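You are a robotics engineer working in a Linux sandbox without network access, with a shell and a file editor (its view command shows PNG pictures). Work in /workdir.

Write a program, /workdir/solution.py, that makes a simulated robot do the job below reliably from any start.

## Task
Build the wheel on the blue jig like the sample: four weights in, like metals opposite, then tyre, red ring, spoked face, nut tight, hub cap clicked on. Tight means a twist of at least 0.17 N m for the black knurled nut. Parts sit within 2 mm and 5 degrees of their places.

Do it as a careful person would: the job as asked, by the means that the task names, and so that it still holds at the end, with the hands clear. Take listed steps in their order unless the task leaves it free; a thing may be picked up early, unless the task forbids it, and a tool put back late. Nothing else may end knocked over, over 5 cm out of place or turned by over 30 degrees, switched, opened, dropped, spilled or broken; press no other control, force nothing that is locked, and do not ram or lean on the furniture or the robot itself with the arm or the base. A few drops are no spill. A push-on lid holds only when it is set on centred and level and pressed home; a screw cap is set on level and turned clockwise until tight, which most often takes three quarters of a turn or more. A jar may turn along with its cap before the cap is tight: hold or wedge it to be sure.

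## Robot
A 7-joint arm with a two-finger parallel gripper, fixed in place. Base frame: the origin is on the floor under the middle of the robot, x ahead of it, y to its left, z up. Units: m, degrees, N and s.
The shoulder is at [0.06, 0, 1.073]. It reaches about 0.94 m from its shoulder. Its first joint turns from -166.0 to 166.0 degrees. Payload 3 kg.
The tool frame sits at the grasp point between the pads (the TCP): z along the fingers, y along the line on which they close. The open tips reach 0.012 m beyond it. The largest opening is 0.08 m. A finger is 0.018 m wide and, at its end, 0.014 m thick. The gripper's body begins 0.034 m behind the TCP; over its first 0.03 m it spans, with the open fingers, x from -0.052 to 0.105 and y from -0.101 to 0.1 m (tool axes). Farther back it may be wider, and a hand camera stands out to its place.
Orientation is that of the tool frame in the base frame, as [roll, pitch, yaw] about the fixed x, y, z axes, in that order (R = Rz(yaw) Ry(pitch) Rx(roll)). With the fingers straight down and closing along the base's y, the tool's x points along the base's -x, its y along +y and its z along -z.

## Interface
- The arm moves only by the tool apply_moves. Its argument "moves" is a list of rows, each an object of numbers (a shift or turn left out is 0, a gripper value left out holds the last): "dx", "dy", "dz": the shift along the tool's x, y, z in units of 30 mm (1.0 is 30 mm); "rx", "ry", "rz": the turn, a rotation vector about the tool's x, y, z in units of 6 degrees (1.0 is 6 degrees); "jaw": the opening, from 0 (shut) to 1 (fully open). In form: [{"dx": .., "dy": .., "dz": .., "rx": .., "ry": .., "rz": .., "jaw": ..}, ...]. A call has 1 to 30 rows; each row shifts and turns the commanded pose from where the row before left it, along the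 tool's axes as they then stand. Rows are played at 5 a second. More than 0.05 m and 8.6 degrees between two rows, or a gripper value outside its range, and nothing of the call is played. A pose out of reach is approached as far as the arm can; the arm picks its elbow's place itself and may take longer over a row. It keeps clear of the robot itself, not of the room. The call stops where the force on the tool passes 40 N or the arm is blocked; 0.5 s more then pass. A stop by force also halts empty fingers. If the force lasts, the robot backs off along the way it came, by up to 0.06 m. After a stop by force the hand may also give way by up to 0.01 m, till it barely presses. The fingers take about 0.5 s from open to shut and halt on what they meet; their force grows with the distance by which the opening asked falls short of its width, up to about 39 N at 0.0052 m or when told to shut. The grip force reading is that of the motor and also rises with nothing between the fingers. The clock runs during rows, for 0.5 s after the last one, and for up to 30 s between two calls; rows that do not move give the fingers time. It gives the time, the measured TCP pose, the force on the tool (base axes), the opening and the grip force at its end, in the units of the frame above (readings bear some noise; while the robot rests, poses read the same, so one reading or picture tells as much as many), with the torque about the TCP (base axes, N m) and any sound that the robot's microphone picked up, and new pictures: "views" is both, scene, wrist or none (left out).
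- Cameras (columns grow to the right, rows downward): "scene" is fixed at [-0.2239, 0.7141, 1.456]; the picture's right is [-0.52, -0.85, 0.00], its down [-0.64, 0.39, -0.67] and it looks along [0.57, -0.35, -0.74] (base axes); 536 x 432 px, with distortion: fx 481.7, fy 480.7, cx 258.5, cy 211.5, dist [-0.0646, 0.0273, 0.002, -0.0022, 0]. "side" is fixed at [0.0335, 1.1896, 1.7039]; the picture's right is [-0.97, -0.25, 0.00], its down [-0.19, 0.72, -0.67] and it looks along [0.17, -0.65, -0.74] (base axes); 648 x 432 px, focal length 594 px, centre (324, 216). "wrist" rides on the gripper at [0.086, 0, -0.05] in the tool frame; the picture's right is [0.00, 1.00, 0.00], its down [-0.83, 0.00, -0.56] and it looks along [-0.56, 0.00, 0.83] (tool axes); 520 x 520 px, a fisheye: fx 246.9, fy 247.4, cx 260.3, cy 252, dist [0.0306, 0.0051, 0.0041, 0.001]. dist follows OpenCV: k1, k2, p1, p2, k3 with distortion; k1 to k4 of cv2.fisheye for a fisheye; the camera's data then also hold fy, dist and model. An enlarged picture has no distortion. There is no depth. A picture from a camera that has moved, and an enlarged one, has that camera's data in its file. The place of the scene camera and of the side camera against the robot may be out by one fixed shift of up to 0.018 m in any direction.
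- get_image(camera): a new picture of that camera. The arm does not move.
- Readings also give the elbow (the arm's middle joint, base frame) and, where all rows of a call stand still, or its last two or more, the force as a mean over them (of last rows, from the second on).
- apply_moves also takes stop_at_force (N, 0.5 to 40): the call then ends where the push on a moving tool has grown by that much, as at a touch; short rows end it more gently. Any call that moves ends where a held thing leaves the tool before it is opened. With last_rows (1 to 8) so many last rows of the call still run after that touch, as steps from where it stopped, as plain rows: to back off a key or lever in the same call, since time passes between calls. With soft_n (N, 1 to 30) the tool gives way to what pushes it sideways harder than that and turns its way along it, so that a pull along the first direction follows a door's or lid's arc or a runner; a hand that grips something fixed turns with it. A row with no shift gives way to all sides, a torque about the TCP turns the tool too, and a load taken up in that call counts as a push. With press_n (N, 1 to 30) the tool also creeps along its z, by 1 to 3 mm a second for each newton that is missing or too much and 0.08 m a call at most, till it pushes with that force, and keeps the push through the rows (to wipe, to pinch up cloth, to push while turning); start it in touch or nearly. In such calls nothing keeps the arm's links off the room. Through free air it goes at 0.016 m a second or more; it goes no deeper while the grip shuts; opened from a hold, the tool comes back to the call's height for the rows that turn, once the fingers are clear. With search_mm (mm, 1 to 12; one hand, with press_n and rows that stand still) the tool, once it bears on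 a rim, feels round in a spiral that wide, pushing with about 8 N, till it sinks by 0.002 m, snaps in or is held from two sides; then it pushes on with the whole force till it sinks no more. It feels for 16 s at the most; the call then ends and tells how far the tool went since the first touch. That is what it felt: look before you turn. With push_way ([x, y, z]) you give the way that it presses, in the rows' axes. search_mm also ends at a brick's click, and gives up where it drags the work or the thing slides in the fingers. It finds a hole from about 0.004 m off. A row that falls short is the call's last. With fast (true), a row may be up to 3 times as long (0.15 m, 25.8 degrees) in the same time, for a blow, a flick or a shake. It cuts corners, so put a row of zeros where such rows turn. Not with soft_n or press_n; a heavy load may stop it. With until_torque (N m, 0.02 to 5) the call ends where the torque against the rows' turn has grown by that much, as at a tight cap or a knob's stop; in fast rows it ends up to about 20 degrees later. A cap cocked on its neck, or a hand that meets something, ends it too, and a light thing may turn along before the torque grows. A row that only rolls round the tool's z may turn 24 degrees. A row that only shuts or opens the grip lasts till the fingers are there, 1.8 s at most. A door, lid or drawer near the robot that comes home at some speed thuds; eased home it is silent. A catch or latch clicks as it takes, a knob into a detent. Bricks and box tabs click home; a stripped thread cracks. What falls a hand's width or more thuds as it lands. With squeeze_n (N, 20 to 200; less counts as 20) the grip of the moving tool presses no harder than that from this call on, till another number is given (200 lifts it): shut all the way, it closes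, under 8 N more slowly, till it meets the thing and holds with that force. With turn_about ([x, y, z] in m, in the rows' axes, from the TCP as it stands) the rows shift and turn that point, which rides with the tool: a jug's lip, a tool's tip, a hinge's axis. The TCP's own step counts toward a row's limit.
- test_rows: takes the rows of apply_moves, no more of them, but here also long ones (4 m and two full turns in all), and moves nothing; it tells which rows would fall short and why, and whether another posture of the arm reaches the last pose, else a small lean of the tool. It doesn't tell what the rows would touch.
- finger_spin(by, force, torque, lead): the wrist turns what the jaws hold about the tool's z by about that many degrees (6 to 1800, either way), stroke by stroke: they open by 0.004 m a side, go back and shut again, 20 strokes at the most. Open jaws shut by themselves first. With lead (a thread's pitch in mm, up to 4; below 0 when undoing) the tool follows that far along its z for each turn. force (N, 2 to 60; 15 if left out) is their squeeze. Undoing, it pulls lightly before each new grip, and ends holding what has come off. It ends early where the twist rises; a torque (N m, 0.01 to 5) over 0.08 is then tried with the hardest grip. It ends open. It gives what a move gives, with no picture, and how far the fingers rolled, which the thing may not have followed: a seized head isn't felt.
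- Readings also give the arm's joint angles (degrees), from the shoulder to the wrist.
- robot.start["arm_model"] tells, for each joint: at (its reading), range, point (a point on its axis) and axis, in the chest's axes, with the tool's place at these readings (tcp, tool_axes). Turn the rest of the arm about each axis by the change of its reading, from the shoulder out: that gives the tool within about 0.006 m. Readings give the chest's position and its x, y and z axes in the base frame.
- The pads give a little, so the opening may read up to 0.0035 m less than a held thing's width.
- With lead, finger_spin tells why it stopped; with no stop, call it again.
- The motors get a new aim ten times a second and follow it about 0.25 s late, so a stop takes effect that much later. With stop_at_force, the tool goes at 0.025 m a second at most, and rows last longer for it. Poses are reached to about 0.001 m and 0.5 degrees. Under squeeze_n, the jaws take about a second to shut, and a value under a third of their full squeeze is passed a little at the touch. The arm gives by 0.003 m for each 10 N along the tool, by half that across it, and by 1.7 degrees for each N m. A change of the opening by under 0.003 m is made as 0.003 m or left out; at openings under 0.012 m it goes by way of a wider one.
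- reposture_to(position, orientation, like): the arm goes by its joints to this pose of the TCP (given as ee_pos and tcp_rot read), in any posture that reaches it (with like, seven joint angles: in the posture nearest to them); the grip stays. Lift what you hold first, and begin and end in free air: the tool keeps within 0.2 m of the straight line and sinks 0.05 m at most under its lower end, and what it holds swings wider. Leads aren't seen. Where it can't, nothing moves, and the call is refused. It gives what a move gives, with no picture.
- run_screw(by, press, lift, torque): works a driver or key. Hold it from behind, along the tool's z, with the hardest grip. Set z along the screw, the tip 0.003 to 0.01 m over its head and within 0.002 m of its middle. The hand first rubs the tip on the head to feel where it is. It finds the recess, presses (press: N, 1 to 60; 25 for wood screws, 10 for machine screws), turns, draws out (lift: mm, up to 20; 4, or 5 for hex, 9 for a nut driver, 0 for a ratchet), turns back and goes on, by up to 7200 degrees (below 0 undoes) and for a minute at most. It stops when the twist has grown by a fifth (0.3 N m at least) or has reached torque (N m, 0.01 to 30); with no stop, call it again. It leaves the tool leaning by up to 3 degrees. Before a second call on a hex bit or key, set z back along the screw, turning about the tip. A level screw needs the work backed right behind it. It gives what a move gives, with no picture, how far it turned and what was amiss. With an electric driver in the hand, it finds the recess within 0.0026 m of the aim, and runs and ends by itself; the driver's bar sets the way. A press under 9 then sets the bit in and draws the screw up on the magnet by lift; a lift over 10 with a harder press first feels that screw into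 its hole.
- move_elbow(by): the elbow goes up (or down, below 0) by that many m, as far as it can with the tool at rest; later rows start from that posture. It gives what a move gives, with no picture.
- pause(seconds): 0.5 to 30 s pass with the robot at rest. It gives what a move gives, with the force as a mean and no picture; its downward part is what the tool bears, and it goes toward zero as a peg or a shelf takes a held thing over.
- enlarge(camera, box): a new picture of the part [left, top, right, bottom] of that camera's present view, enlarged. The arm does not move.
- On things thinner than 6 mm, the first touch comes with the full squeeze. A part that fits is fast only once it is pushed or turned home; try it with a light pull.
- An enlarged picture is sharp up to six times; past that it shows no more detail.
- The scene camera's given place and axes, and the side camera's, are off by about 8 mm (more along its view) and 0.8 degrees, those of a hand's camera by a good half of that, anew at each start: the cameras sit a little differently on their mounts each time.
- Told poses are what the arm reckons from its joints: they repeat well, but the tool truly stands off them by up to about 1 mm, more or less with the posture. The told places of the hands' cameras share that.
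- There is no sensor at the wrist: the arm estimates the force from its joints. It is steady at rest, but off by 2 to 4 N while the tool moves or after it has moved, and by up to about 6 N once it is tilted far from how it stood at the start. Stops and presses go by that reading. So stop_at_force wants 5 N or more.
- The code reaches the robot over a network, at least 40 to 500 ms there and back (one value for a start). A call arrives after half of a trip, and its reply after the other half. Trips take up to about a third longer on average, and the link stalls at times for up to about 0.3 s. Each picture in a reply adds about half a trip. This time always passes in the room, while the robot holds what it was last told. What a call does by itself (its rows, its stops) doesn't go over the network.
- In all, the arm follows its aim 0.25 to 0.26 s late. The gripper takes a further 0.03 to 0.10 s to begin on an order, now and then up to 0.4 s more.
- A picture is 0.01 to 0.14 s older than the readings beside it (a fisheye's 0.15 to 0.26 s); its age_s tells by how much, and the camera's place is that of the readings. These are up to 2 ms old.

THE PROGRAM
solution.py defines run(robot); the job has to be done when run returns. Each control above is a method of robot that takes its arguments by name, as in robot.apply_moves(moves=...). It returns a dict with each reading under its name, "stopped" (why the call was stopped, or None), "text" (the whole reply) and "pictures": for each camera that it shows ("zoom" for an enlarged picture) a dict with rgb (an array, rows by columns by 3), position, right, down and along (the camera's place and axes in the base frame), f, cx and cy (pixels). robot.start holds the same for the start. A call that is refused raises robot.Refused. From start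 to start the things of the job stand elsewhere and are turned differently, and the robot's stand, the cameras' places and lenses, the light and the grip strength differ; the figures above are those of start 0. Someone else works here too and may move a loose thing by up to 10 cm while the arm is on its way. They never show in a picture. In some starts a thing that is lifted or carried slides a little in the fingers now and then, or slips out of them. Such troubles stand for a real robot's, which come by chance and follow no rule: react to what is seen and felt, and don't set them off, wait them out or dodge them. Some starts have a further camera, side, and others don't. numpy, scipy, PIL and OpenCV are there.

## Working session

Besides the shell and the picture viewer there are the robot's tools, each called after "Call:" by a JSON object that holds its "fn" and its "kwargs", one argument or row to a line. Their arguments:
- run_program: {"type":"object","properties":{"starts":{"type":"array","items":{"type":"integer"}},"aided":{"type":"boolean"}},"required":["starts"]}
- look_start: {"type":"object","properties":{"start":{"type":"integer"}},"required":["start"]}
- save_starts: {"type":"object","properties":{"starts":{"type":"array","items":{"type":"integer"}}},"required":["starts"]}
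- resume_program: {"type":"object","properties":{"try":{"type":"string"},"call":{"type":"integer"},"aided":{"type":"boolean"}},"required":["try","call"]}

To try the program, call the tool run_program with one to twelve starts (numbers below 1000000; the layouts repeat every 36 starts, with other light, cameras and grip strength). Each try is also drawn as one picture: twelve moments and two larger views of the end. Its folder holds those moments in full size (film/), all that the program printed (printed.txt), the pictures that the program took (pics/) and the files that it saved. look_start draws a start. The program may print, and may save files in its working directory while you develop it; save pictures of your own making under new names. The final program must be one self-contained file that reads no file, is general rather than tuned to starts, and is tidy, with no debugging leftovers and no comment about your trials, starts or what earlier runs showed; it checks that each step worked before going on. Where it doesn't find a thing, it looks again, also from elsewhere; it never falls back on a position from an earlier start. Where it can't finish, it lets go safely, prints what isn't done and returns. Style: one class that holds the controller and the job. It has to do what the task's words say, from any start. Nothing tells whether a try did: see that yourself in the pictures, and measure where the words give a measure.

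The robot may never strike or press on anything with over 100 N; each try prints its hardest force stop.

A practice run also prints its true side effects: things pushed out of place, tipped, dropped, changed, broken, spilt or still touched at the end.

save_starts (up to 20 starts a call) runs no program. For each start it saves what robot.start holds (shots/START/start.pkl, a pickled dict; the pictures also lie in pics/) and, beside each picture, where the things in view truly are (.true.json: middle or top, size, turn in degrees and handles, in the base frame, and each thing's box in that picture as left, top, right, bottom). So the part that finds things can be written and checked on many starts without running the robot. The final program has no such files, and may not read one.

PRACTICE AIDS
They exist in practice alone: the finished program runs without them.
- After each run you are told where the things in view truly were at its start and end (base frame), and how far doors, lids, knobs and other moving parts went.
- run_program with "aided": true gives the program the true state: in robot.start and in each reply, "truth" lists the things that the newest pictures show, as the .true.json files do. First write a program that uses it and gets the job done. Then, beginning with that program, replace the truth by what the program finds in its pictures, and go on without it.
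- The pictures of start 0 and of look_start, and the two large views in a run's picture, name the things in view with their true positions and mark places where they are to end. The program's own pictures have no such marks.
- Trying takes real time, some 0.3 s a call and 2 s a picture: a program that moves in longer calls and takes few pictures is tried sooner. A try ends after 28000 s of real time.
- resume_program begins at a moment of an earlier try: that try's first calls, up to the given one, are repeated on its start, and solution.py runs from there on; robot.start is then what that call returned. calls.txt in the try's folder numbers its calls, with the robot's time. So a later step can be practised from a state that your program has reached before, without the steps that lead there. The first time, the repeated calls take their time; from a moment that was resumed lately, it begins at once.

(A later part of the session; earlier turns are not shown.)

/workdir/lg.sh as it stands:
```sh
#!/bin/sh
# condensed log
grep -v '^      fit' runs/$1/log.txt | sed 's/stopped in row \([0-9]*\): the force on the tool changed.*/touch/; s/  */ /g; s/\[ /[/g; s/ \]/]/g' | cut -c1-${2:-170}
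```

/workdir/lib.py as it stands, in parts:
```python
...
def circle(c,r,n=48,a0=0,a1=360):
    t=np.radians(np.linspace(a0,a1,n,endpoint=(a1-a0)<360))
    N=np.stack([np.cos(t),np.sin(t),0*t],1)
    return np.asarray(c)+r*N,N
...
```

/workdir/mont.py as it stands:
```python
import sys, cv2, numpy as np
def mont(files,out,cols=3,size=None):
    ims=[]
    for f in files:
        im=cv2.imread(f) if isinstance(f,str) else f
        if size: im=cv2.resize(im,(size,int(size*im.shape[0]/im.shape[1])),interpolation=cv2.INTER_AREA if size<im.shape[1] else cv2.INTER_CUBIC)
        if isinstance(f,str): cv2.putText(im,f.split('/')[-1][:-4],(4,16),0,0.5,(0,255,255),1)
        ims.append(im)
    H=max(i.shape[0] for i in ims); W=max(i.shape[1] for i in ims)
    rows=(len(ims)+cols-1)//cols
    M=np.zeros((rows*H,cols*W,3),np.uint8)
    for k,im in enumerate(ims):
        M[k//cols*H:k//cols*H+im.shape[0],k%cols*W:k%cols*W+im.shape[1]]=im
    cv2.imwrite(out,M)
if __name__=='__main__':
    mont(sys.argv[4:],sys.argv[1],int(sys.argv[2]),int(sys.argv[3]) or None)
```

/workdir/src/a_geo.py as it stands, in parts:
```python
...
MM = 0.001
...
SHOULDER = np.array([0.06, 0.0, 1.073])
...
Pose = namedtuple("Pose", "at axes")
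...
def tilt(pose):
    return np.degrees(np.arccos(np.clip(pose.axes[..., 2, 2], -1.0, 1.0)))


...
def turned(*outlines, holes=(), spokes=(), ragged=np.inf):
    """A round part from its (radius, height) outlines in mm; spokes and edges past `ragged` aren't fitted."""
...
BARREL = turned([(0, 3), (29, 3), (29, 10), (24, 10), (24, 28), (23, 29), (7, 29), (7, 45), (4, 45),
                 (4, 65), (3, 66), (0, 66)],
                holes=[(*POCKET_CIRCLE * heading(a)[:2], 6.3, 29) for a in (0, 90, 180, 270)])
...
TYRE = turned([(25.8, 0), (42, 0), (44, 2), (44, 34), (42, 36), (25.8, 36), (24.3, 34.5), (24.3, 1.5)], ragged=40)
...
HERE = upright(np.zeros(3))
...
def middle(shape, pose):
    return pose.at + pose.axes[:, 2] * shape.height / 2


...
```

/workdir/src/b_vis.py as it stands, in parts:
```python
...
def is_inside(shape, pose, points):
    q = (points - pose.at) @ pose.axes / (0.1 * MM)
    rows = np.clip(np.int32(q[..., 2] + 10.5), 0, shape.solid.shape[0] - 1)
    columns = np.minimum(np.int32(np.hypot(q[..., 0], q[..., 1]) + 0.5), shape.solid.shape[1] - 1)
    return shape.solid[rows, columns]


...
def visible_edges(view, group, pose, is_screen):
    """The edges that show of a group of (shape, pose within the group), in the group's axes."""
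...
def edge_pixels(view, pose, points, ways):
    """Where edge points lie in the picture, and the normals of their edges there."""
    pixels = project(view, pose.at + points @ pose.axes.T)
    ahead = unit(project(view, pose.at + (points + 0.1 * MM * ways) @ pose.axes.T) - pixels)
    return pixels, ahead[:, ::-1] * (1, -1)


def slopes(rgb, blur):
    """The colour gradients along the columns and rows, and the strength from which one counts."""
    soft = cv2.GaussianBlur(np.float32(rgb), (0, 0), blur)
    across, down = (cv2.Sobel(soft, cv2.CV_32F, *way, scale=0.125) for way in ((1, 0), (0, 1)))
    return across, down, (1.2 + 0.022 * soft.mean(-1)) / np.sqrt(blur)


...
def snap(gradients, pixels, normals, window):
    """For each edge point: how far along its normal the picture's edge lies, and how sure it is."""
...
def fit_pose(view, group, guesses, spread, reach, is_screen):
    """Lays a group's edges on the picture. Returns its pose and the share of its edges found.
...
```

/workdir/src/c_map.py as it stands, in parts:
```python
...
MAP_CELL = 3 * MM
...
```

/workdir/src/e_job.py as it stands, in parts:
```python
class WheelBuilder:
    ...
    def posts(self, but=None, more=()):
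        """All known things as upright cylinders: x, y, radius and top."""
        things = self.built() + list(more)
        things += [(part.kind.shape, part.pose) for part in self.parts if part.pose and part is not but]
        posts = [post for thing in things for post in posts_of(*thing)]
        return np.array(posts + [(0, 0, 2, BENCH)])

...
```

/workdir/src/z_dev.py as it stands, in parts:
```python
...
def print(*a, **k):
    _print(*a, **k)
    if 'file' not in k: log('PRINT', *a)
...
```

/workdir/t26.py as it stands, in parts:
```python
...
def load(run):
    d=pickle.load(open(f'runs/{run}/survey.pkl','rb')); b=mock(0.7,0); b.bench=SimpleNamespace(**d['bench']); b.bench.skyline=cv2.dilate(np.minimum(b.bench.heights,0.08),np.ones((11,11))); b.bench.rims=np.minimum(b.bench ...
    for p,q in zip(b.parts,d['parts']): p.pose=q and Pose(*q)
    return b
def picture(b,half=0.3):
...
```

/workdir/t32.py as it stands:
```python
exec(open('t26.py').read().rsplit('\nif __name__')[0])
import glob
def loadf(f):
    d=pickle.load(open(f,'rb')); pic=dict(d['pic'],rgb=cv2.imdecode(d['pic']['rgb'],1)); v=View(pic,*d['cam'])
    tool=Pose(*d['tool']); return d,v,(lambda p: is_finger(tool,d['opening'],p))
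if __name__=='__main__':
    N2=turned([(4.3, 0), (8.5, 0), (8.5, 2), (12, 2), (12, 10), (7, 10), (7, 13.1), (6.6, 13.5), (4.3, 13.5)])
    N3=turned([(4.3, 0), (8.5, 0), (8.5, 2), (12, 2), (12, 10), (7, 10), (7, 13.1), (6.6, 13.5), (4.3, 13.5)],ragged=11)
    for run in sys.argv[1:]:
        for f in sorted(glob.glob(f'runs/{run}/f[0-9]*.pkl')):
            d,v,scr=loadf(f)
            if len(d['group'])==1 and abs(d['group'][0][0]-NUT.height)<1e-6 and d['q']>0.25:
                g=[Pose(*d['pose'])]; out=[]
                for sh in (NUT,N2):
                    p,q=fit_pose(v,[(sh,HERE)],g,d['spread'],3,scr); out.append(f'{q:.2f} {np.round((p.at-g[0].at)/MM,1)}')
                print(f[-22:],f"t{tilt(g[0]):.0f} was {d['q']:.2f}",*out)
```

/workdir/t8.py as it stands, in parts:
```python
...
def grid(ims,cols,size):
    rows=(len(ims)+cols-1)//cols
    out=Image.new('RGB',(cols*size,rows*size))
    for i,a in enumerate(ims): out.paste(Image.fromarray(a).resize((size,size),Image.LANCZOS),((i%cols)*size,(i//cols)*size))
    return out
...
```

```bash
cd /workdir; sh lg.sh 027_start116 150 | grep -v "^ sight" | sed -n '1,200p' | cut -c1-140 | awk 'NR>0' | head -150
```

```text
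wheel [395. 669.5 765.8] 0.749 0
 plan steel -> cost 2 w 12 held 10.1 lean 0>0 roll 0 sw 246>206 tilt 0>0
 plan nut -> None
90s c56 > set_aside nut
 plan nut -> cost 4 w 24 held 4.7 lean 10>10 roll 0 sw 351>299 tilt 0>0
98s c61 > put_down 
DROP carry nut [103.5 -8.7 47.2]
PRINT Trying again: the nut slipped out of the fingers
105s c67 > search 
FOUND nut [51.4 54.2 -70.4] t0.0 f17 TRUE [51. 55.5 -8.8] t0 err [0.4 -1.2 -0.2]
 plan nut -> None
116s c75 > set_aside nut
 plan nut -> cost 3 w 24 held 4.7 lean 10>10 roll 0 sw 349>299 tilt 0>0
130s c80 > put_down 
 plan cap -> cost 2 w 20 held 4.8 lean 0>0 roll 0 sw 266>300 tilt 0>0
143s c90 > fit_part brass
 plan brass -> cost 1 w 12 held 10.1 lean 0>0 roll 0 sw 301>298 tilt 0>0
DROP carry brass [-68.3 -20.6 80.]
PRINT Trying again: the brass weight slipped out of the fingers
156s c100 > fit_part brass
 changed [20. 40. 24.] 0.22
165s c108 > search 
FOUND brass [-158.4 -6.9 -24.8] t90.0 f25 TRUE [-130. -5.5 -9.8] t90 err [0.5 -0.1 0.]
172s c112 > set_aside brass
 plan brass -> cost 60 w 26 held 26.0 lean 8>20 roll 0 sw 203>298 tilt 90>90
182s c115 > put_down 
 c121 {} at [34.7 685.7 766.7] F [-2.3, -1.8, 0.5] T [0.31, -0.11, 0.19] w 0.025 31.1 touch
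194s c123 > search 
FOUND brass [-367.2 5.8 -24.8] t90.0 f29 TRUE [-358. 17.5 -9.8] t90 err [0.2 -0.4 0.]
200s c127 > set_aside brass
 plan brass -> cost 60 w 26 held 26.0 lean -10>20 roll 0 sw 299>302 tilt 90>90
207s c130 > put_down 
 c136 {} at [-97.5 673.1 765.4] F [-0.7, -2.3, -0.1] T [0.31, 0.03, 0.12] w 0.0251 31.3 touch
217s c138 > search 
FOUND brass [-496.2 -3.3 -24.8] t90.0 f33 TRUE [-490. 5.5 -9.8] t90 err [0.7 0.4 0.]
223s c143 > set_aside brass
 plan brass -> cost 40 w 12 held 10.1 lean -31>51 roll -0 sw 212>302 tilt 90>8
231s c146 > put_down 
 c152 {} at [-64.9 561.3 768.9] F [-2.3, -3.5, -0.1] T [0.37, -0.08, 0.18] w 0.0107 30.4 touch
 plan brass -> cost 1 w 12 held 10.1 lean 0>0 roll 0 sw 300>298 tilt 0>0
FOUND brass [0.1 -0.1 -0.] t0.4 f41 TRUE [16. 0.6 28.2] t180 err [0.1 -0.7 -0.2]
268s c175 > fit_part brass
 plan brass -> cost 1 w 12 held 10.1 lean 0>0 roll 0 sw 300>295 tilt 0>0
DROP wheel brass [-16.8 0.9 0.] [-32.9 -0.1 77.2]
PRINT Trying again: the brass weight slipped out of the fingers
289s c192 > fit_part brass
 changed [-8. -22. 70.] 0.08
293s c196 > search 
FOUND brass [-103.4 -8.7 -25.] t90.0 f47 TRUE [-106.1 -6.1 -10.] t90 err [-0.3 -1.1 0.]
298s c200 > set_aside brass
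 plan brass -> cost 63 w 12 held 17.7 lean 0>0 roll 0 sw 116>298 tilt 90>90
308s c203 > put_down 
 c209 {} at [37.7 688. 763.5] F [-1.2, -0.6, -0.4] T [0.17, -0.08, 0.04] w 0.0107 30.8 touch
322s c211 > search 
FOUND brass [-352.2 12.1 -25.] t90.0 f51 TRUE [-357.1 18.9 -10.] t90 err [0.2 -0.3 0.]
328s c216 > set_aside brass
 plan brass -> cost 41 w 12 held 10.1 lean -31>51 roll -0 sw 118>300 tilt 90>8
339s c219 > put_down 
 plan brass -> cost 1 w 12 held 10.1 lean 0>0 roll 0 sw 298>295 tilt 0>0
 GRIP moved True [-2.7 -0.3 -1.4] 1.2 f57
 is_in True [-3.4 0.1 -2.5] 1.3
FOUND brass [0.4 -0.2 -0.1] t1.2 f59 TRUE [-15.9 0.6 28.] t0 err [0.1 -0.7 -0.2]
379s c249 > fit_part steel
 plan steel -> cost 2 w 12 held 10.1 lean 0>0 roll 0 sw 246>206 tilt 0>0
DROP wheel steel [-0.5 0.7 0.] [-0.1 16.1 39.9]
PRINT Trying again: the steel weight slipped out of the fingers
399s c265 > fit_part steel
FOUND steel [0.7 0.1 0.1] t0.5 f64 TRUE [0.4 16.8 28.2] t0 err [0.2 -0.6 -0.]
FOUND steel [0.4 0.2 -0.1] t0.3 f66 TRUE [0.4 16.8 28.2] t0 err [-0.1 -0.6 -0.3]
410s c274 > fit_part steel
 plan steel -> cost 1 w 12 held 10.1 lean 0>0 roll 0 sw 301>207 tilt 0>0
DROP carry steel [-119.6 -17.1 57.]
PRINT Trying again: the steel weight slipped out of the fingers
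424s c284 > fit_part steel
424s c284 > search 
FOUND steel [-171.2 -45.4 -24.8] t90.0 f69 TRUE [-169.6 -48.2 -9.8] t90 err [-0.4 -0.2 0.]
430s c288 > set_aside steel
 plan steel -> cost 40 w 12 held 10.1 lean -31>51 roll 0 sw 370>297 tilt 90>8
437s c291 > put_down 
 c297 {} at [29.1 682.4 767.1] F [-2.2, -2.3, 0.9] T [0.39, -0.07, 0.19] w 0.0107 31.1 touch
 plan steel -> cost 1 w 12 held 10.1 lean 0>0 roll 0 sw 299>207 tilt 0>0
FOUND steel [0.4 -0. -0.6] t0.1 f77 TRUE [0.3 -15. 28.1] t180 err [0.1 -1. -0.7]
475s c320 > fit_part tyre
 plan tyre -> cost 8 w 25 held 9.4 lean 17>17 roll 0 sw 301>301 tilt 0>0
DROP carry tyre [-63.7 -2.9 115.5]
PRINT Trying again: the tyre slipped out of the fingers
489s c330 > fit_part tyre
 changed [-24. -38. 58.] 0.32
499s c338 > search 
FOUND tyre [-109.3 -81.3 -25.9] t0.0 f81 TRUE [-109.7 -81. 2.1] t0 err [0.4 -0.3 0.]
 plan tyre -> cost 8 w 25 held 9.4 lean 17>17 roll 0 sw 300>301 tilt 0>0
 GRIP moved True [4.6 -0.7 0.6] 2.4 f83
FOUND tyre [-0.2 0.3 -0.6] t0.2 f87 TRUE [0.3 1. 28.1] t0 err [-0.4 -0.7 -0.6]
528s c362 > fit_part ring
 plan ring -> cost 6 w 58 held 5.0 lean 0>0 roll 0 sw 298>300 tilt 0>0
DROP carry ring [-111.7 -51.7 71.1]
PRINT Trying again: the red ring slipped out of the fingers
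543s c372 > fit_part ring
543s c372 > search 
FOUND ring [-181. -71.2 -58.1] t0.0 f89 TRUE [-180.7 -71. -11.9] t0 err [-0.3 -0.2 0.]
 plan ring -> cost 6 w 58 held 5.0 lean 0>0 roll 0 sw 298>300 tilt 0>0
PRINT Trying again: the red ring is no longer where it was
553s c380 > fit_part ring
553s c380 > search 
FOUND ring [-125.3 -152.4 -58.1] t0.0 f91 TRUE [-125.7 -152. -11.9] t0 err [0.4 -0.4 0.]
 plan ring -> cost 6 w 58 held 5.0 lean 0>0 roll 0 sw 302>300 tilt 0>0
FOUND ring [0.6 -0.2 0.9] t2.2 f97 TRUE [0.8 0.4 47.] t2 err [-0.4 -0.7 0.1]
583s c404 > fit_part face
 plan face -> cost 5 w 50 held 5.5 lean 0>0 roll 0 sw 278>300 tilt 0>0
DROP wheel face [9.8 22.1 0.] [8.6 22.2 77.5]
PRINT Trying again: the spoked face slipped out of the fingers
605s c420 > fit_part face
 changed [10. 30. 48.] 0.56
FOUND face [10.3 28.4 3.3] t19.6 f103 TRUE [10.7 29.7 54.] t20 err [0.2 0. -0.7]
 plan face -> cost 24 w 50 held 3.9 lean -3>17 roll 0 sw 364>300 tilt 20>0
FOUND face [0.3 -0.3 0.4] t0.1 f108 TRUE [0.5 0.4 50.1] t0 err [-0.2 -0.7 0.4]
643s c446 > fit_part nut
 plan nut -> cost 1 w 24 held 5.8 lean 0>0 roll 0 sw 302>300 tilt 0>0
661s c460 > screw_down nut
stroke 36 lean 0 swings 377 97
 screw_down -> True
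twists -2 -1 5 -10 -3 6 -6 25 22 17 27 21 10 5 n 14
FOUND nut [0.3 0. -0.3] t0.3 f114 TRUE [0.5 0.4 61.] t0 err [-0.2 -0.5 0.1]
758s c505 > fit_part cap
 plan cap -> cost 2 w 20 held 4.8 lean 0>0 roll 0 sw 266>300 tilt 0>0
DROP wheel cap [-12. 1.2 0.] [-13.5 0.6 79.9]
PRINT Trying again: the hub cap slipped out of the fingers
780s c522 > fit_part cap
 changed [-44. -6. 58.] 0.07
784s c526 > search 
FOUND cap [-103.5 2.3 -80.4] t0.0 f121 TRUE [-104.2 3. -10.8] t180 err [0.6 -0.7 0.5]
 plan cap -> cost 2 w 20 held 4.8 lean 0>0 roll 0 sw 253>300 tilt 0>0
 c537 {} at [291.6 672.1 775.] F [-0.9, -2.4, 2.7] T [0.17, -0.1, -0.03] w 0.0291 0.0 touch
 c538 {'stop_at_force': 10} at [291.6 672.2 775.] F [-1.3, -2.8, 3.3] T [0.2, -0.02, -0.01] w 0.0291 0.1 touch
PRINT Trying again: the hand met something beside the hub cap
810s c540 > fit_part cap
810s c540 > search 
FOUND cap [-103.8 2.3 -80.4] t0.0 f125 TRUE [-104.2 3. -10.8] t180 err [0.3 -0.7 0.5]
 plan cap -> cost 3 w 20 held 5.3 lean 10>10 roll 0 sw 252>258 tilt 0>0
 c551 {} at [291.2 672.1 776.5] F [-0.5, -3.1, 1.4] T [0.35, 0.2, 0.07] w 0.0286 0.0 touch
 c552 {'stop_at_force': 10} at [291.9 672.7 776.2] F [-0.7, -4.0, 2.4] T [0.43, -0.01, 0.05] w 0.0286 0.1 touch
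PRINT Trying again: the hand met something beside the hub cap
836s c554 > fit_part cap
836s c554 > search 
FOUND cap [-104.5 2.8 -80.4] t0.0 f129 TRUE [-104.2 3. -10.8] t180 err [-0.4 -0.2 0.5]
 plan cap -> cost 3 w 20 held 5.3 lean 10>10 roll 0 sw 243>258 tilt 0>0
 c565 {} at [291.2 672.2 776.4] F [-1.4, -2.7, 0.2] T [0.28, 0.03, 0.12] w 0.029 0.1 touch
 c566 {'stop_at_force': 10} at [290.8 672.3 776.1] F [-1.2, -2.3, 0.8] T [0.27, 0.05, 0.04] w 0.029 0.0 touch
PRINT Trying again: the hand met something beside the hub cap
863s c568 > fit_part cap
```

```bash
cd /workdir && sh lg.sh 027_start117 150 | grep -v "^ sight" | head -14; echo; sh lg.sh 027_start118 170 | grep -v "^ sight" | head -90; python3 -c "
import json,glob
d=json.load(open(glob.glob('shots/8/pics/*scene.true.json')[0]))
for t in (d['things'] if isinstance(d,dict) else d):
    if 'block' in t['name'] or 'transm' in t['name']: print(t)"
```

```text
wheel [395.5 669.6 766.] 0.749 0
 plan brass -> cost 1 w 12 held 10.1 lean 0>0 roll 0 sw 334>298 tilt 0>0
 plan steel -> cost 1 w 12 held 10.1 lean 0>0 roll 0 sw 300>206 tilt 0>0
 plan tyre -> cost 8 w 25 held 9.4 lean 17>17 roll 0 sw 299>301 tilt 0>0
 plan nut -> cost 1 w 24 held 5.8 lean 0>0 roll 0 sw 307>300 tilt 0>0
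116s c58 > fit_part brass
 plan brass -> cost 1 w 12 held 10.1 lean 0>0 roll 0 sw 334>298 tilt 0>0
DROP wheel brass [-2.8 2. 0.] [14. 2. 41.]
PRINT Trying again: the brass weight slipped out of the fingers
138s c74 > fit_part brass
 changed [22. -6. 36.] 0.42
FOUND brass [-2.3 2. 12.8] t45.1 f19 TRUE [20.6 -3.6 36.9] t45 err [0.1 -0.4 0.1]
150s c82 > set_aside brass
 plan brass -> None

wheel [494.7 620.7 766.1] 0.758 0
 plan brass -> cost 1 w 12 held 10.1 lean 0>0 roll 0 sw 336>306 tilt 0>0
 plan cap -> cost 2 w 20 held 4.8 lean 0>0 roll 0 sw 299>299 tilt 0>0
82s c58 > fit_part brass
 plan brass -> cost 1 w 12 held 10.1 lean 0>0 roll 0 sw 336>306 tilt 0>0
FOUND brass [-0.2 0.2 0.6] t0.3 f19 TRUE [15.3 -0.4 28.1] t0 err [0.4 0.7 0.6]
103s c79 > fit_part brass
 plan brass -> cost 1 w 12 held 10.1 lean 0>0 roll 0 sw 297>304 tilt 0>0
DROP carry brass [-89.4 -1.3 67.5]
PRINT Trying again: the brass weight slipped out of the fingers
115s c89 > fit_part brass
 changed [0. 34. 34.] 0.0
119s c93 > search 
FOUND brass [-152.6 -7.4 -24.9] t90.0 f26 TRUE [-158.7 0.6 -9.9] t90 err [-0.9 1.2 0.]
132s c103 > set_aside brass
 plan brass -> cost 60 w 26 held 26.0 lean 2>20 roll 0 sw 250>299 tilt 90>90
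 c105 {} at [338. 619.2 775.9] F [-0.1, -1.3, 0.0] T [0.17, 0.07, 0.07] w 0.0354 0.0 touch
 c106 {'stop_at_force': 10} at [337.6 620.1 775.6] F [-1.1, -1.6, -0.3] T [0.16, 0.09, -0.02] w 0.0351 0.1 touch
PRINT Trying again: the fingers didn't close on the brass weight
144s c110 > fit_part brass
144s c110 > search 
FOUND brass [-152.5 -7.5 -24.9] t90.0 f31 TRUE [-158.7 0.6 -9.9] t90 err [-0.7 1.2 0.]
156s c120 > set_aside brass
 plan brass -> cost 60 w 26 held 26.0 lean 2>20 roll 0 sw 250>299 tilt 90>90
 c122 {} at [337.1 620.1 775.9] F [-0.5, -1.3, 0.6] T [0.11, 0.01, 0.16] w 0.0351 0.0 touch
 c123 {'stop_at_force': 10} at [338. 620.9 775.6] F [-0.8, -0.8, -0.2] T [0.08, -0.16, 0.07] w 0.0351 0.1 touch
PRINT Trying again: the fingers didn't close on the brass weight
170s c127 > fit_part brass
170s c127 > search 
FOUND brass [-152.7 -7.4 -24.9] t90.0 f36 TRUE [-158.7 0.6 -9.9] t90 err [-0.9 1.2 0.]
184s c137 > set_aside brass
 plan brass -> cost 60 w 26 held 26.0 lean 2>20 roll -0 sw 250>299 tilt 90>90
194s c140 > put_down 
 c146 {} at [52.3 584.4 764.9] F [-0.6, -1.5, 0.1] T [0.06, -0.11, 0.15] w 0.0252 31.0 touch
204s c148 > search 
FOUND brass [-412.3 -40.7 -24.9] t90.0 f40 TRUE [-434.7 -30.4 -9.9] t90 err [-0.1 1. 0.]
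209s c152 > set_aside brass
 plan brass -> cost 43 w 12 held 9.1 lean 50>-32 roll 0 sw 210>294 tilt 90>8
218s c155 > put_down 
 plan brass -> cost 1 w 12 held 10.1 lean 0>0 roll 0 sw 299>304 tilt 0>0
FOUND brass [1. 0.5 0.6] t1.1 f48 TRUE [-15.2 -0.7 28.] t0 err [-0.1 1. 0.6]
250s c184 > fit_part steel
 plan steel -> cost 1 w 12 held 10.1 lean 0>0 roll 0 sw 300>214 tilt 0>0
DROP wheel steel [0. 0. 0.] [-0.7 15. 40.8]
PRINT Trying again: the steel weight slipped out of the fingers
270s c200 > fit_part steel
FOUND steel [-0.5 -0.1 0.9] t0.4 f53 TRUE [0. 15.4 27.9] t0 err [-0.5 0.4 1.]
FOUND steel [-0.4 -0.1 -0.] t0.5 f55 TRUE [0. 15.4 27.9] t0 err [-0.4 0.5 0.1]
279s c209 > fit_part steel
 plan steel -> cost 1 w 12 held 10.1 lean 0>0 roll 0 sw 298>216 tilt 0>0
DROP carry steel [-240.6 -45.5 56.2]
PRINT Trying again: the steel weight slipped out of the fingers
291s c219 > fit_part steel
291s c219 > search 
FOUND steel [-289.8 -119.5 -25.1] t90.0 f58 TRUE [-289. -123.6 -10.1] t90 err [-0.8 1. 0.]
296s c223 > set_aside steel
 plan steel -> cost 42 w 12 held 10.1 lean -31>51 roll 0 sw 375>302 tilt 90>8
304s c226 > put_down 
 c232 {} at [80.3 603.4 768.5] F [0.4, -2.4, 1.9] T [-0.04, 0.03, 0.1] w 0.0104 30.5 touch
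 plan steel -> cost 1 w 12 held 10.1 lean 0>0 roll 0 sw 303>216 tilt 0>0
FOUND steel [0.6 0.2 -0.5] t0.4 f66 TRUE [0.5 -16.9 27.9] t180 err [-0.1 1. -0.4]
339s c255 > fit_part tyre
 plan tyre -> cost 8 w 25 held 9.4 lean 17>17 roll 0 sw 301>300 tilt 0>0
DROP wheel tyre [20.9 -0.6 0.] [21.2 1. 78.9]
PRINT Trying again: the tyre slipped out of the fingers
356s c271 > fit_part tyre
 changed [18. 4. 28.] 0.74
365s c279 > search 
 c325 {} at [-113. 783.3 852.5] F [-1.2, 1.0, -1.1] T [-0.11, -0.04, 0.02] w 0.08 0.0 ['heard: click, thud'] click, thud
LOST tyre TRUE [10.5 5.1 42.9] t32 err [-10.5 -5.1 -42.9]
PRINT Trying again: the tyre wasn't found
492s c370 > fit_part tyre
 changed [28. 4. 24.] 0.85
502s c378 > search 
 c381 {} at [516.5 568.7 856.2] F [-1.9, -4.5, 3.4] T [-0.01, 0.04, 0.19] w 0.0798 0.0 stopped in row 4: the force on the tool passed its limit at 40 N (the readings are 
LOST tyre TRUE [10.5 5.1 42.9] t32 err [-10.5 -5.1 -42.9]
PRINT Trying again: the arm didn't get where it was sent
510s c383 > fit_part tyre
 changed [26. 6. 28.] 0.85
518s c391 > search 
 c394 {} at [524.4 571.2 861.] F [-0.7, -3.1, 1.5] T [0.18, 0.06, 0.08] w 0.08 0.1 stopped in row 4: the force on the tool passed its limit at 40 N (the readings are from
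LOST tyre TRUE [10.5 6.1 42.9] t32 err [-10.5 -6.1 -42.9]
PRINT Trying again: the arm didn't get where it was sent
528s c396 > fit_part tyre
 changed [22. 10. 22.] 0.83
536s c404 > search 
 c407 {} at [518.6 571. 859.5] F [-0.3, -2.2, 1.2] T [0.07, 0.04, 0.14] w 0.08 0.1 stopped in row 4: the force on the tool passed its limit at 40 N (the readings are from
LOST tyre TRUE [10.5 6.1 42.9] t32 err [-10.5 -6.1 -42.9]
PRINT Trying again: the arm didn't get where it was sent
544s c409 > fit_part tyre
```

View /workdir/runs/027_start118/film.png

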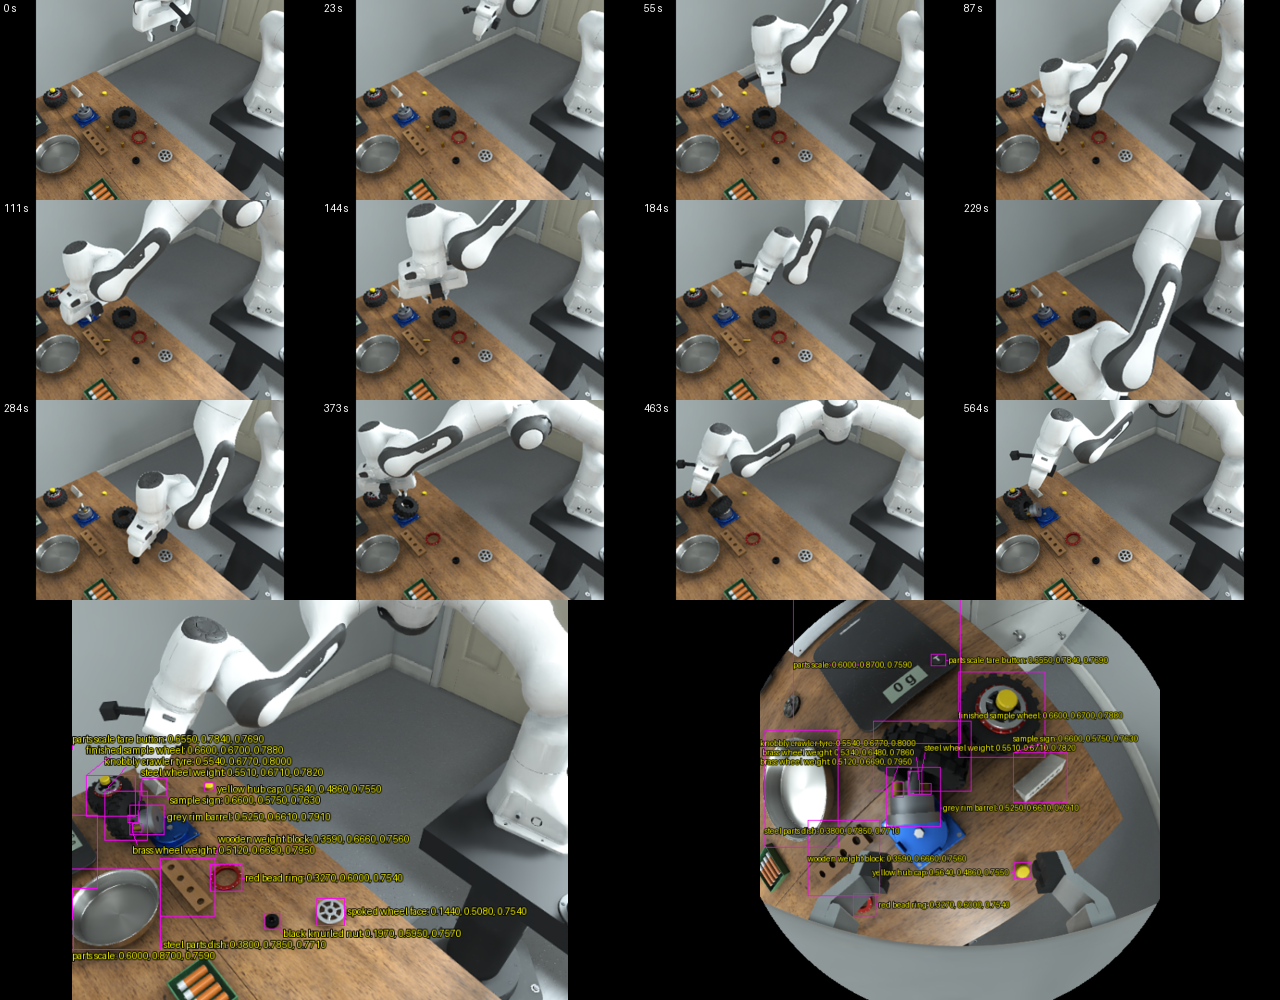

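```bash
cd /workdir && cat > t34.py <<'E'
import json,glob,collections
S=collections.defaultdict(set)
for f in glob.glob('shots/*/pics/*.true.json')+glob.glob('shots/*/*.true.json'):
    d=json.load(open(f))
    for t in (d['things'] if isinstance(d,dict) else d):
        if 'size' in t and 'centre' in t: S[t['name']].add((round(t['centre'][0],2),round(t['centre'][1],2),round(t['centre'][2]+t['size'][2]/2-0.75,3),tuple(t['size'])))
for k,v in S.items():
    v=sorted(v)
    if max(x[2] for x in v)>0.045 or 'block' in k: print(k,len(v),'top',max(x[2] for x in v),v[0][3],'x',v[0][0],v[-1][0],'y',min(x[1] for x in v),max(x[1] for x in v))
E
python3 t34.py; grep -A7 "DROP wheel tyre" runs/027_start118/log.txt | cut -c1-150; grep -B8 -m1 "FOUND cap" runs/027_start116/log.txt | cut -c1-150
```

```text
wooden weight block 8 top 0.012 (0.132, 0.032, 0.013) x 0.21 0.41 y 0.61 0.76
grey rim barrel 7 top 0.082 (0.058, 0.058, 0.066) x 0.29 0.55 y 0.58 0.72
finished sample wheel 2 top 0.076 (0.096, 0.096, 0.076) x 0.45 0.61 y 0.5 0.67
transmitter 2 top 0.192 (0.153, 0.061, 0.192) x -0.17 0.45 y 0.69 0.81
brass pinion 1 top 0.127 (0.018, 0.018, 0.008) x 0.08 0.08 y 0.9 0.9
DROP wheel tyre [20.9 -0.6  0. ] [21.2  1.  78.9]
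PRINT Trying again: the tyre slipped out of the fingers
356s c271 > fit_part tyre
      fit 70 q=0.16 n=184 d [ 0.2 -1.6  2.4] [-0.7  1.  -0. ]
   changed [18.  4. 28.] 0.74
      fit 71 q=0.25 n=215 d [-14.8   5.4   6.8] [ 5.2 36.1 -0.3]
365s c279 > search 
      fit 72 q=0.07 n=244 d [ 9.   0.2 -0.9] [-0. -0.  0.]
780s c522 > fit_part cap
      fit 118 q=0.19 n=146 d [ 2.5 -2.2 -2.4] [-0.8 -1.8  0. ]
   changed [-44.  -6.  58.] 0.07
784s c526 > search 
      fit 119 q=0.51 n=106 d [-0.1 -0.1  0.7] [-0.1 -0.  -0. ]
   sight cap  14 -> [291.4 671.3 750. ] t0 0.5098
      fit 120 q=0.66 n=157 d [ 0.4 -0.3 -3.1] [-0.4 -0.4  0. ]
      fit 121 q=0.55 n=114 d [-1.2  0.9 -0.5] [ 2.6  5.6 -0. ]
FOUND cap [-103.5    2.3  -80.4] t0.0 f121 TRUE [-104.2    3.   -10.8] t180 err [ 0.6 -0.7  0.5]
```

```bash
cd /workdir && python3 - <<'E'
import cv2
from mont import mont
ims=[cv2.imread(f) for f in ['runs/027_start118/f071.jpg','runs/027_start116/f119.jpg','runs/027_start116/f120.jpg','runs/027_start116/f121.jpg','runs/027_start117/f018.jpg','runs/027_start117/f019.jpg']]
mont(ims,'tmp/m.png',3,420)
E
python3 - <<'E'
import json,glob
for f in sorted(glob.glob('/workdir/shots/*/pics/*.true.json')):
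    d=json.load(open(f))
    for t in (d['things'] if isinstance(d,dict) else d):
        if 'transmitter'==t['name'] or t['name']=='brass pinion': print(f[15:],t['name'],t['centre'],t['size'],[u['centre'] for u in (d['things'] if isinstance(d,dict) else d) if 'barrel' in u['name']])
E
```

```text
12/pics/000_scene.true.json brass pinion [0.081, 0.895, 0.873] [0.018, 0.018, 0.008] []
12/pics/000_side.true.json brass pinion [0.081, 0.895, 0.873] [0.018, 0.018, 0.008] []
12/pics/000_wrist.true.json brass pinion [0.081, 0.895, 0.873] [0.018, 0.018, 0.008] []
29/pics/000_scene.true.json transmitter [0.45, 0.689, 0.846] [0.153, 0.061, 0.192] []
29/pics/000_side.true.json transmitter [0.45, 0.689, 0.846] [0.153, 0.061, 0.192] []
29/pics/000_wrist.true.json transmitter [0.45, 0.689, 0.846] [0.153, 0.061, 0.192] []
32/pics/000_scene.true.json transmitter [-0.17, 0.805, 0.846] [0.153, 0.061, 0.192] []
32/pics/000_side.true.json transmitter [-0.17, 0.805, 0.846] [0.153, 0.061, 0.192] []
32/pics/000_wrist.true.json transmitter [-0.17, 0.805, 0.846] [0.153, 0.061, 0.192] []
```

View /workdir/tmp/m.png

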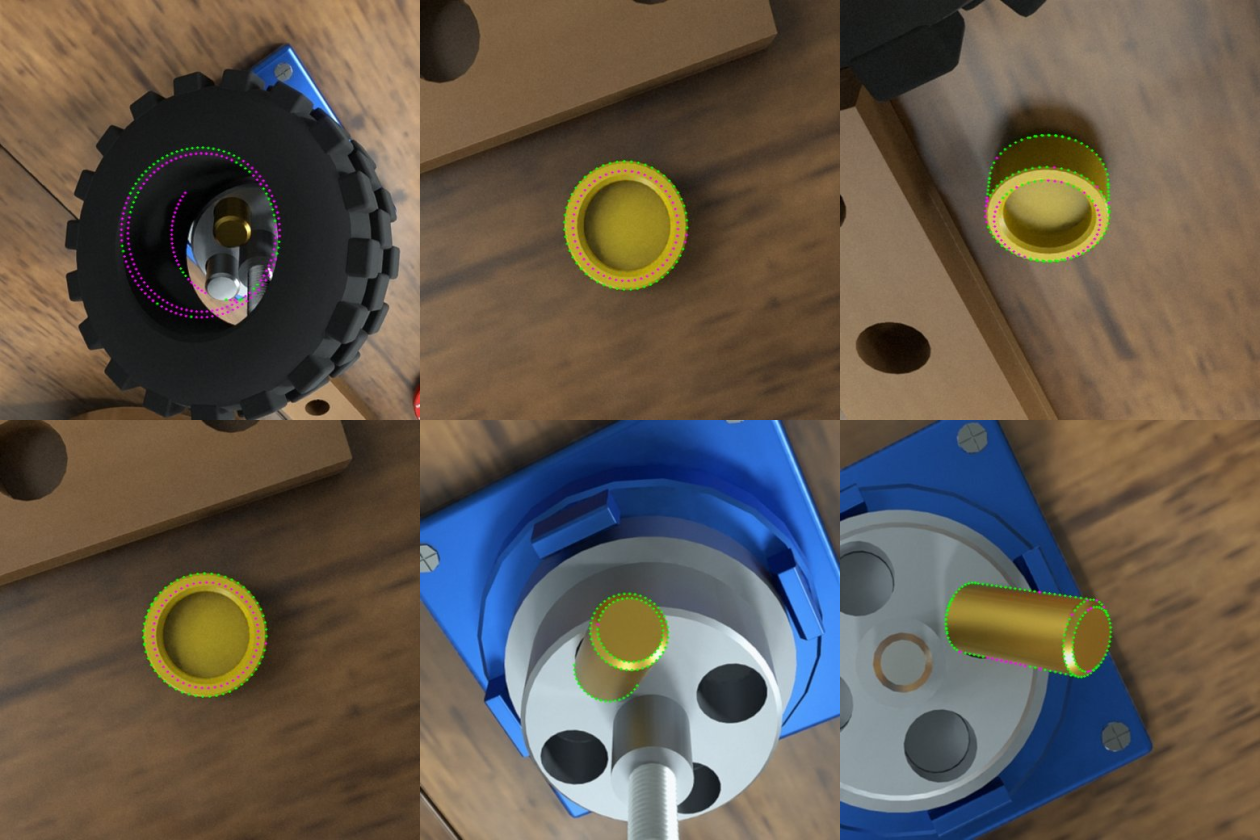

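```bash
cd /workdir && cat > t35.py <<'E'
exec(open('t26.py').read().rsplit('\nif __name__')[0])
def full(b):
    h=b.bench.heights; im=np.zeros(h.shape+(3,),np.uint8)+90
    cols={16:(0,200,0),24:(0,200,200),34:(0,140,255),46:(0,0,255),60:(200,0,200),80:(255,0,0),110:(255,200,0),160:(255,255,255)}
    for k,c in cols.items(): im[np.abs(h/MM-k)<0.5]=c
    im[(b.bench.elbow_room==0)&(h==0)]=20
    o=b.bench.grid[0,0,:2]
    for x,y,r,t in b.posts()[:-1]: cv2.circle(im,tuple(np.int32((np.array([x,y])-o)/MAP_CELL)),int(r/MAP_CELL),(255,255,255),1)
    cv2.circle(im,tuple(np.int32((SHOULDER[:2]-o)/MAP_CELL)),300,(150,150,150),1)
    out=np.zeros((480,480,3),np.uint8); im=im[:480,:480]; out[:im.shape[0],:im.shape[1]]=im
    return out[::-1].copy()
if __name__=='__main__':
    mont([full(load(r)) for r in sys.argv[1:]],'tmp/m2.png',3,480)
E
ls runs/*/survey.pkl | tr '\n' ' '; python3 t35.py 027_start116 027_start117 027_start118 024_start113 024_start72 021_start62
python3 - <<'E'
import json,glob,os
for n in range(36):
    T={}
    for f in glob.glob(f'/workdir/shots/{n}/pics/*.true.json'):
        d=json.load(open(f))
        for t in (d['things'] if isinstance(d,dict) else d): T[t['name']]=t
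    b=T.get('grey rim barrel')
    print(n,b and b['centre'][:2],T.get('transmitter',{}).get('centre'),end=' | ')
E
```

```text
runs/021_start41/survey.pkl runs/021_start62/survey.pkl runs/021_start63/survey.pkl runs/021_start69/survey.pkl runs/023_start111/survey.pkl runs/023_start112/survey.pkl runs/023_start69/survey.pkl runs/024_start113/survey.pkl runs/024_start115/survey.pkl runs/024_start72/survey.pkl runs/027_start116/survey.pkl runs/027_start117/survey.pkl runs/027_start118/survey.pkl 0 [0.395, 0.62] None | 1 None None | 2 None None | 3 None None | 4 None None | 5 None None | 6 None None | 7 None None | 8 None None | 9 None None | 10 [0.495, 0.62] None | 11 None None | 12 None None | 13 [0.293, 0.583] None | 14 None None | 15 None None | 16 None None | 17 None None | 18 None None | 19 None None | 20 None None | 21 None None | 22 [0.395, 0.72] None | 23 None None | 24 [0.395, 0.67] None | 25 [0.445, 0.62] None | 26 None None | 27 None None | 28 None None | 29 None [0.45, 0.689, 0.846] | 30 None None | 31 None None | 32 None [-0.17, 0.805, 0.846] | 33 [0.545, 0.62] None | 34 None None | 35 None None | 
```

View /workdir/tmp/m2.png

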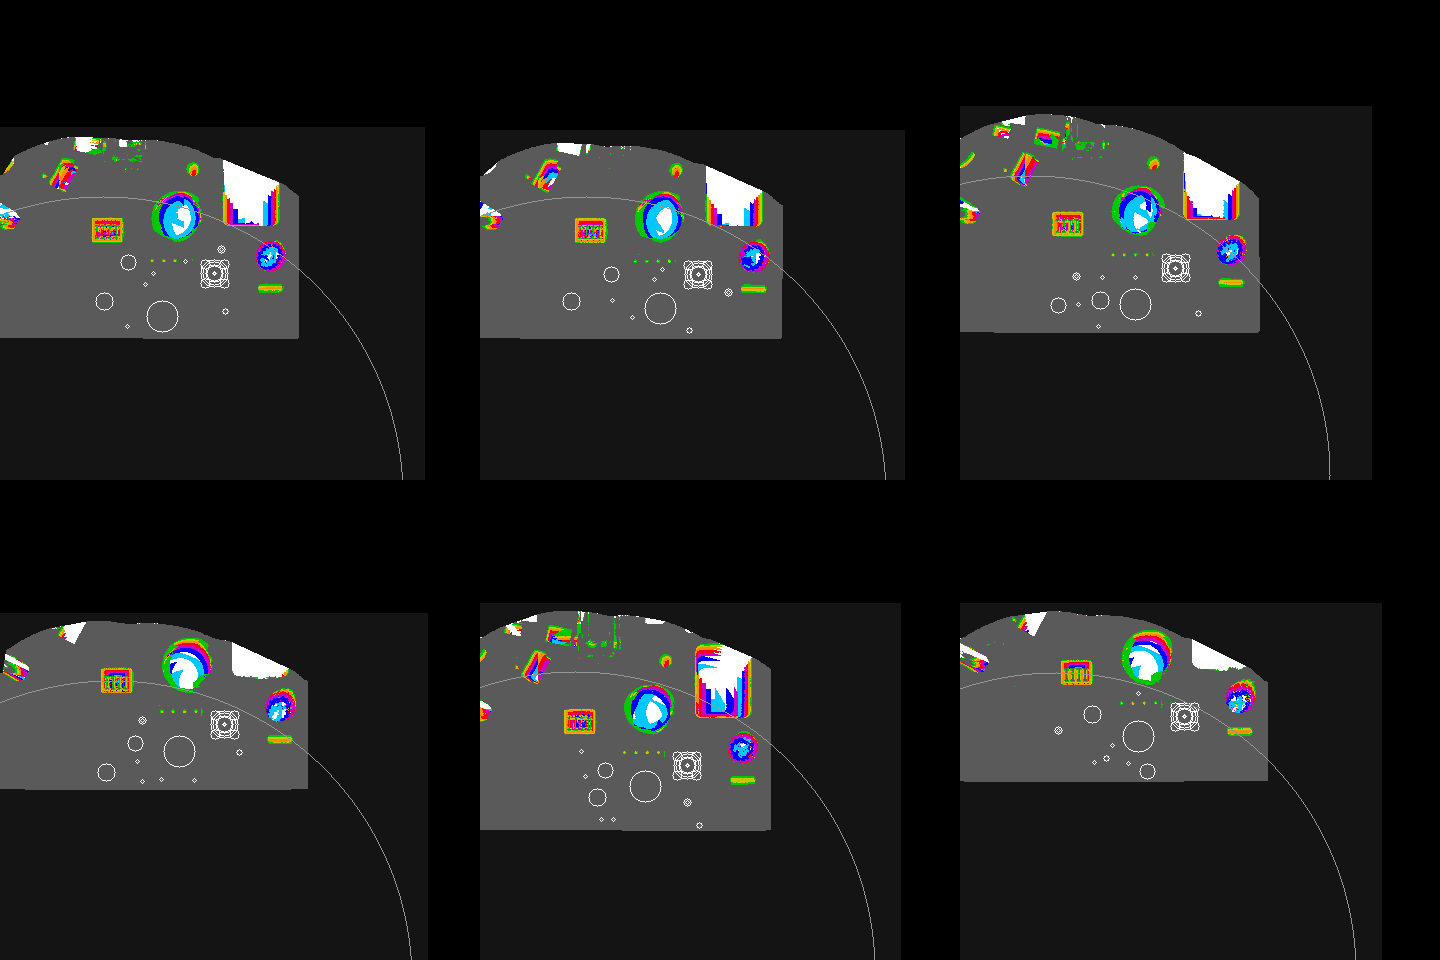

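```bash
cd /workdir && cat > t36.py <<'E'
exec(open('t32.py').read().rsplit('\nif __name__')[0])
def draw(v,shape,pose,scr):
    p,w=visible_edges(v,[(shape,HERE)],pose,scr); im=v.picture['rgb'][...,::-1].copy()
    px,nn=edge_pixels(v,pose,p,w); o,s=snap(slopes(v.picture['rgb'],1.0),px,nn,1.5)
    for u,oo,ss in zip(px,o,s): cv2.circle(im,tuple(np.int32(u*16)),16,(0,255,0) if ss>0.4 and abs(oo)<1.2 else (255,0,255),-1,cv2.LINE_AA,4)
    return im
if __name__=='__main__':
    b=load('027_start118'); ims=[]
    T2=turned([(25.8, 0), (42, 0), (44, 2), (44, 34), (42, 36), (25.8, 36), (24.3, 34.5), (24.3, 1.5)], ragged=43)
    T3=turned([(25.8, 0), (42, 0), (44, 2), (44, 34), (42, 36), (25.8, 36), (24.3, 34.5), (24.3, 1.5)])
    fs=[f for f in sorted(glob.glob('runs/027_start118/f[0-9]*.pkl')) if (lambda d: len(d['guesses'])>20 and d['group'][0][0]==TYRE.height and len(d['group'])==1 and d['reach']==12)(pickle.load(open(f,'rb')))]
    print(fs)
    for f in fs[:1]:
        d,v,scr0=loadf(f); bar=(BARREL,b.wheel); scr=lambda p: scr0(p)|is_inside(*bar,p)
        for sh in (TYRE,T2,T3):
          for reach in (12,30):
            t=time.time(); p,q=fit_pose(v,[(sh,HERE)],[Pose(*g) for g in d['guesses']],d['spread'],reach,scr)
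            print(f[-8:],reach,round(q,2),np.round((middle(sh,p)-b.wheel.at)/MM,1),round(tilt(p)),round(time.time()-t,1)); ims.append(draw(v,sh,p,scr))
    mont(ims,'tmp/m.png',3,420)
E
python3 t36.py
```

```text
['runs/027_start118/f071.pkl', 'runs/027_start118/f073.pkl', 'runs/027_start118/f075.pkl', 'runs/027_start118/f077.pkl', 'runs/027_start118/f079.pkl', 'runs/027_start118/f081.pkl', 'runs/027_start118/f083.pkl', 'runs/027_start118/f085.pkl', 'runs/027_start118/f088.pkl', 'runs/027_start118/f090.pkl', 'runs/027_start118/f092.pkl', 'runs/027_start118/f094.pkl', 'runs/027_start118/f096.pkl', 'runs/027_start118/f098.pkl']
f071.pkl 12 0.25 [13.6  8.1 31.4] 36 0.4
f071.pkl 30 0.19 [16.9 12.3 31.2] 24 1.3
f071.pkl 12 0.19 [17.5  0.7 26. ] 35 0.6
f071.pkl 30 0.17 [ 7.  -3.  30.7] 12 2.3
f071.pkl 12 0.19 [11.  -1.1 28. ] 20 1.0
f071.pkl 30 0.17 [ 4.4  0.3 35. ] 32 3.5
```

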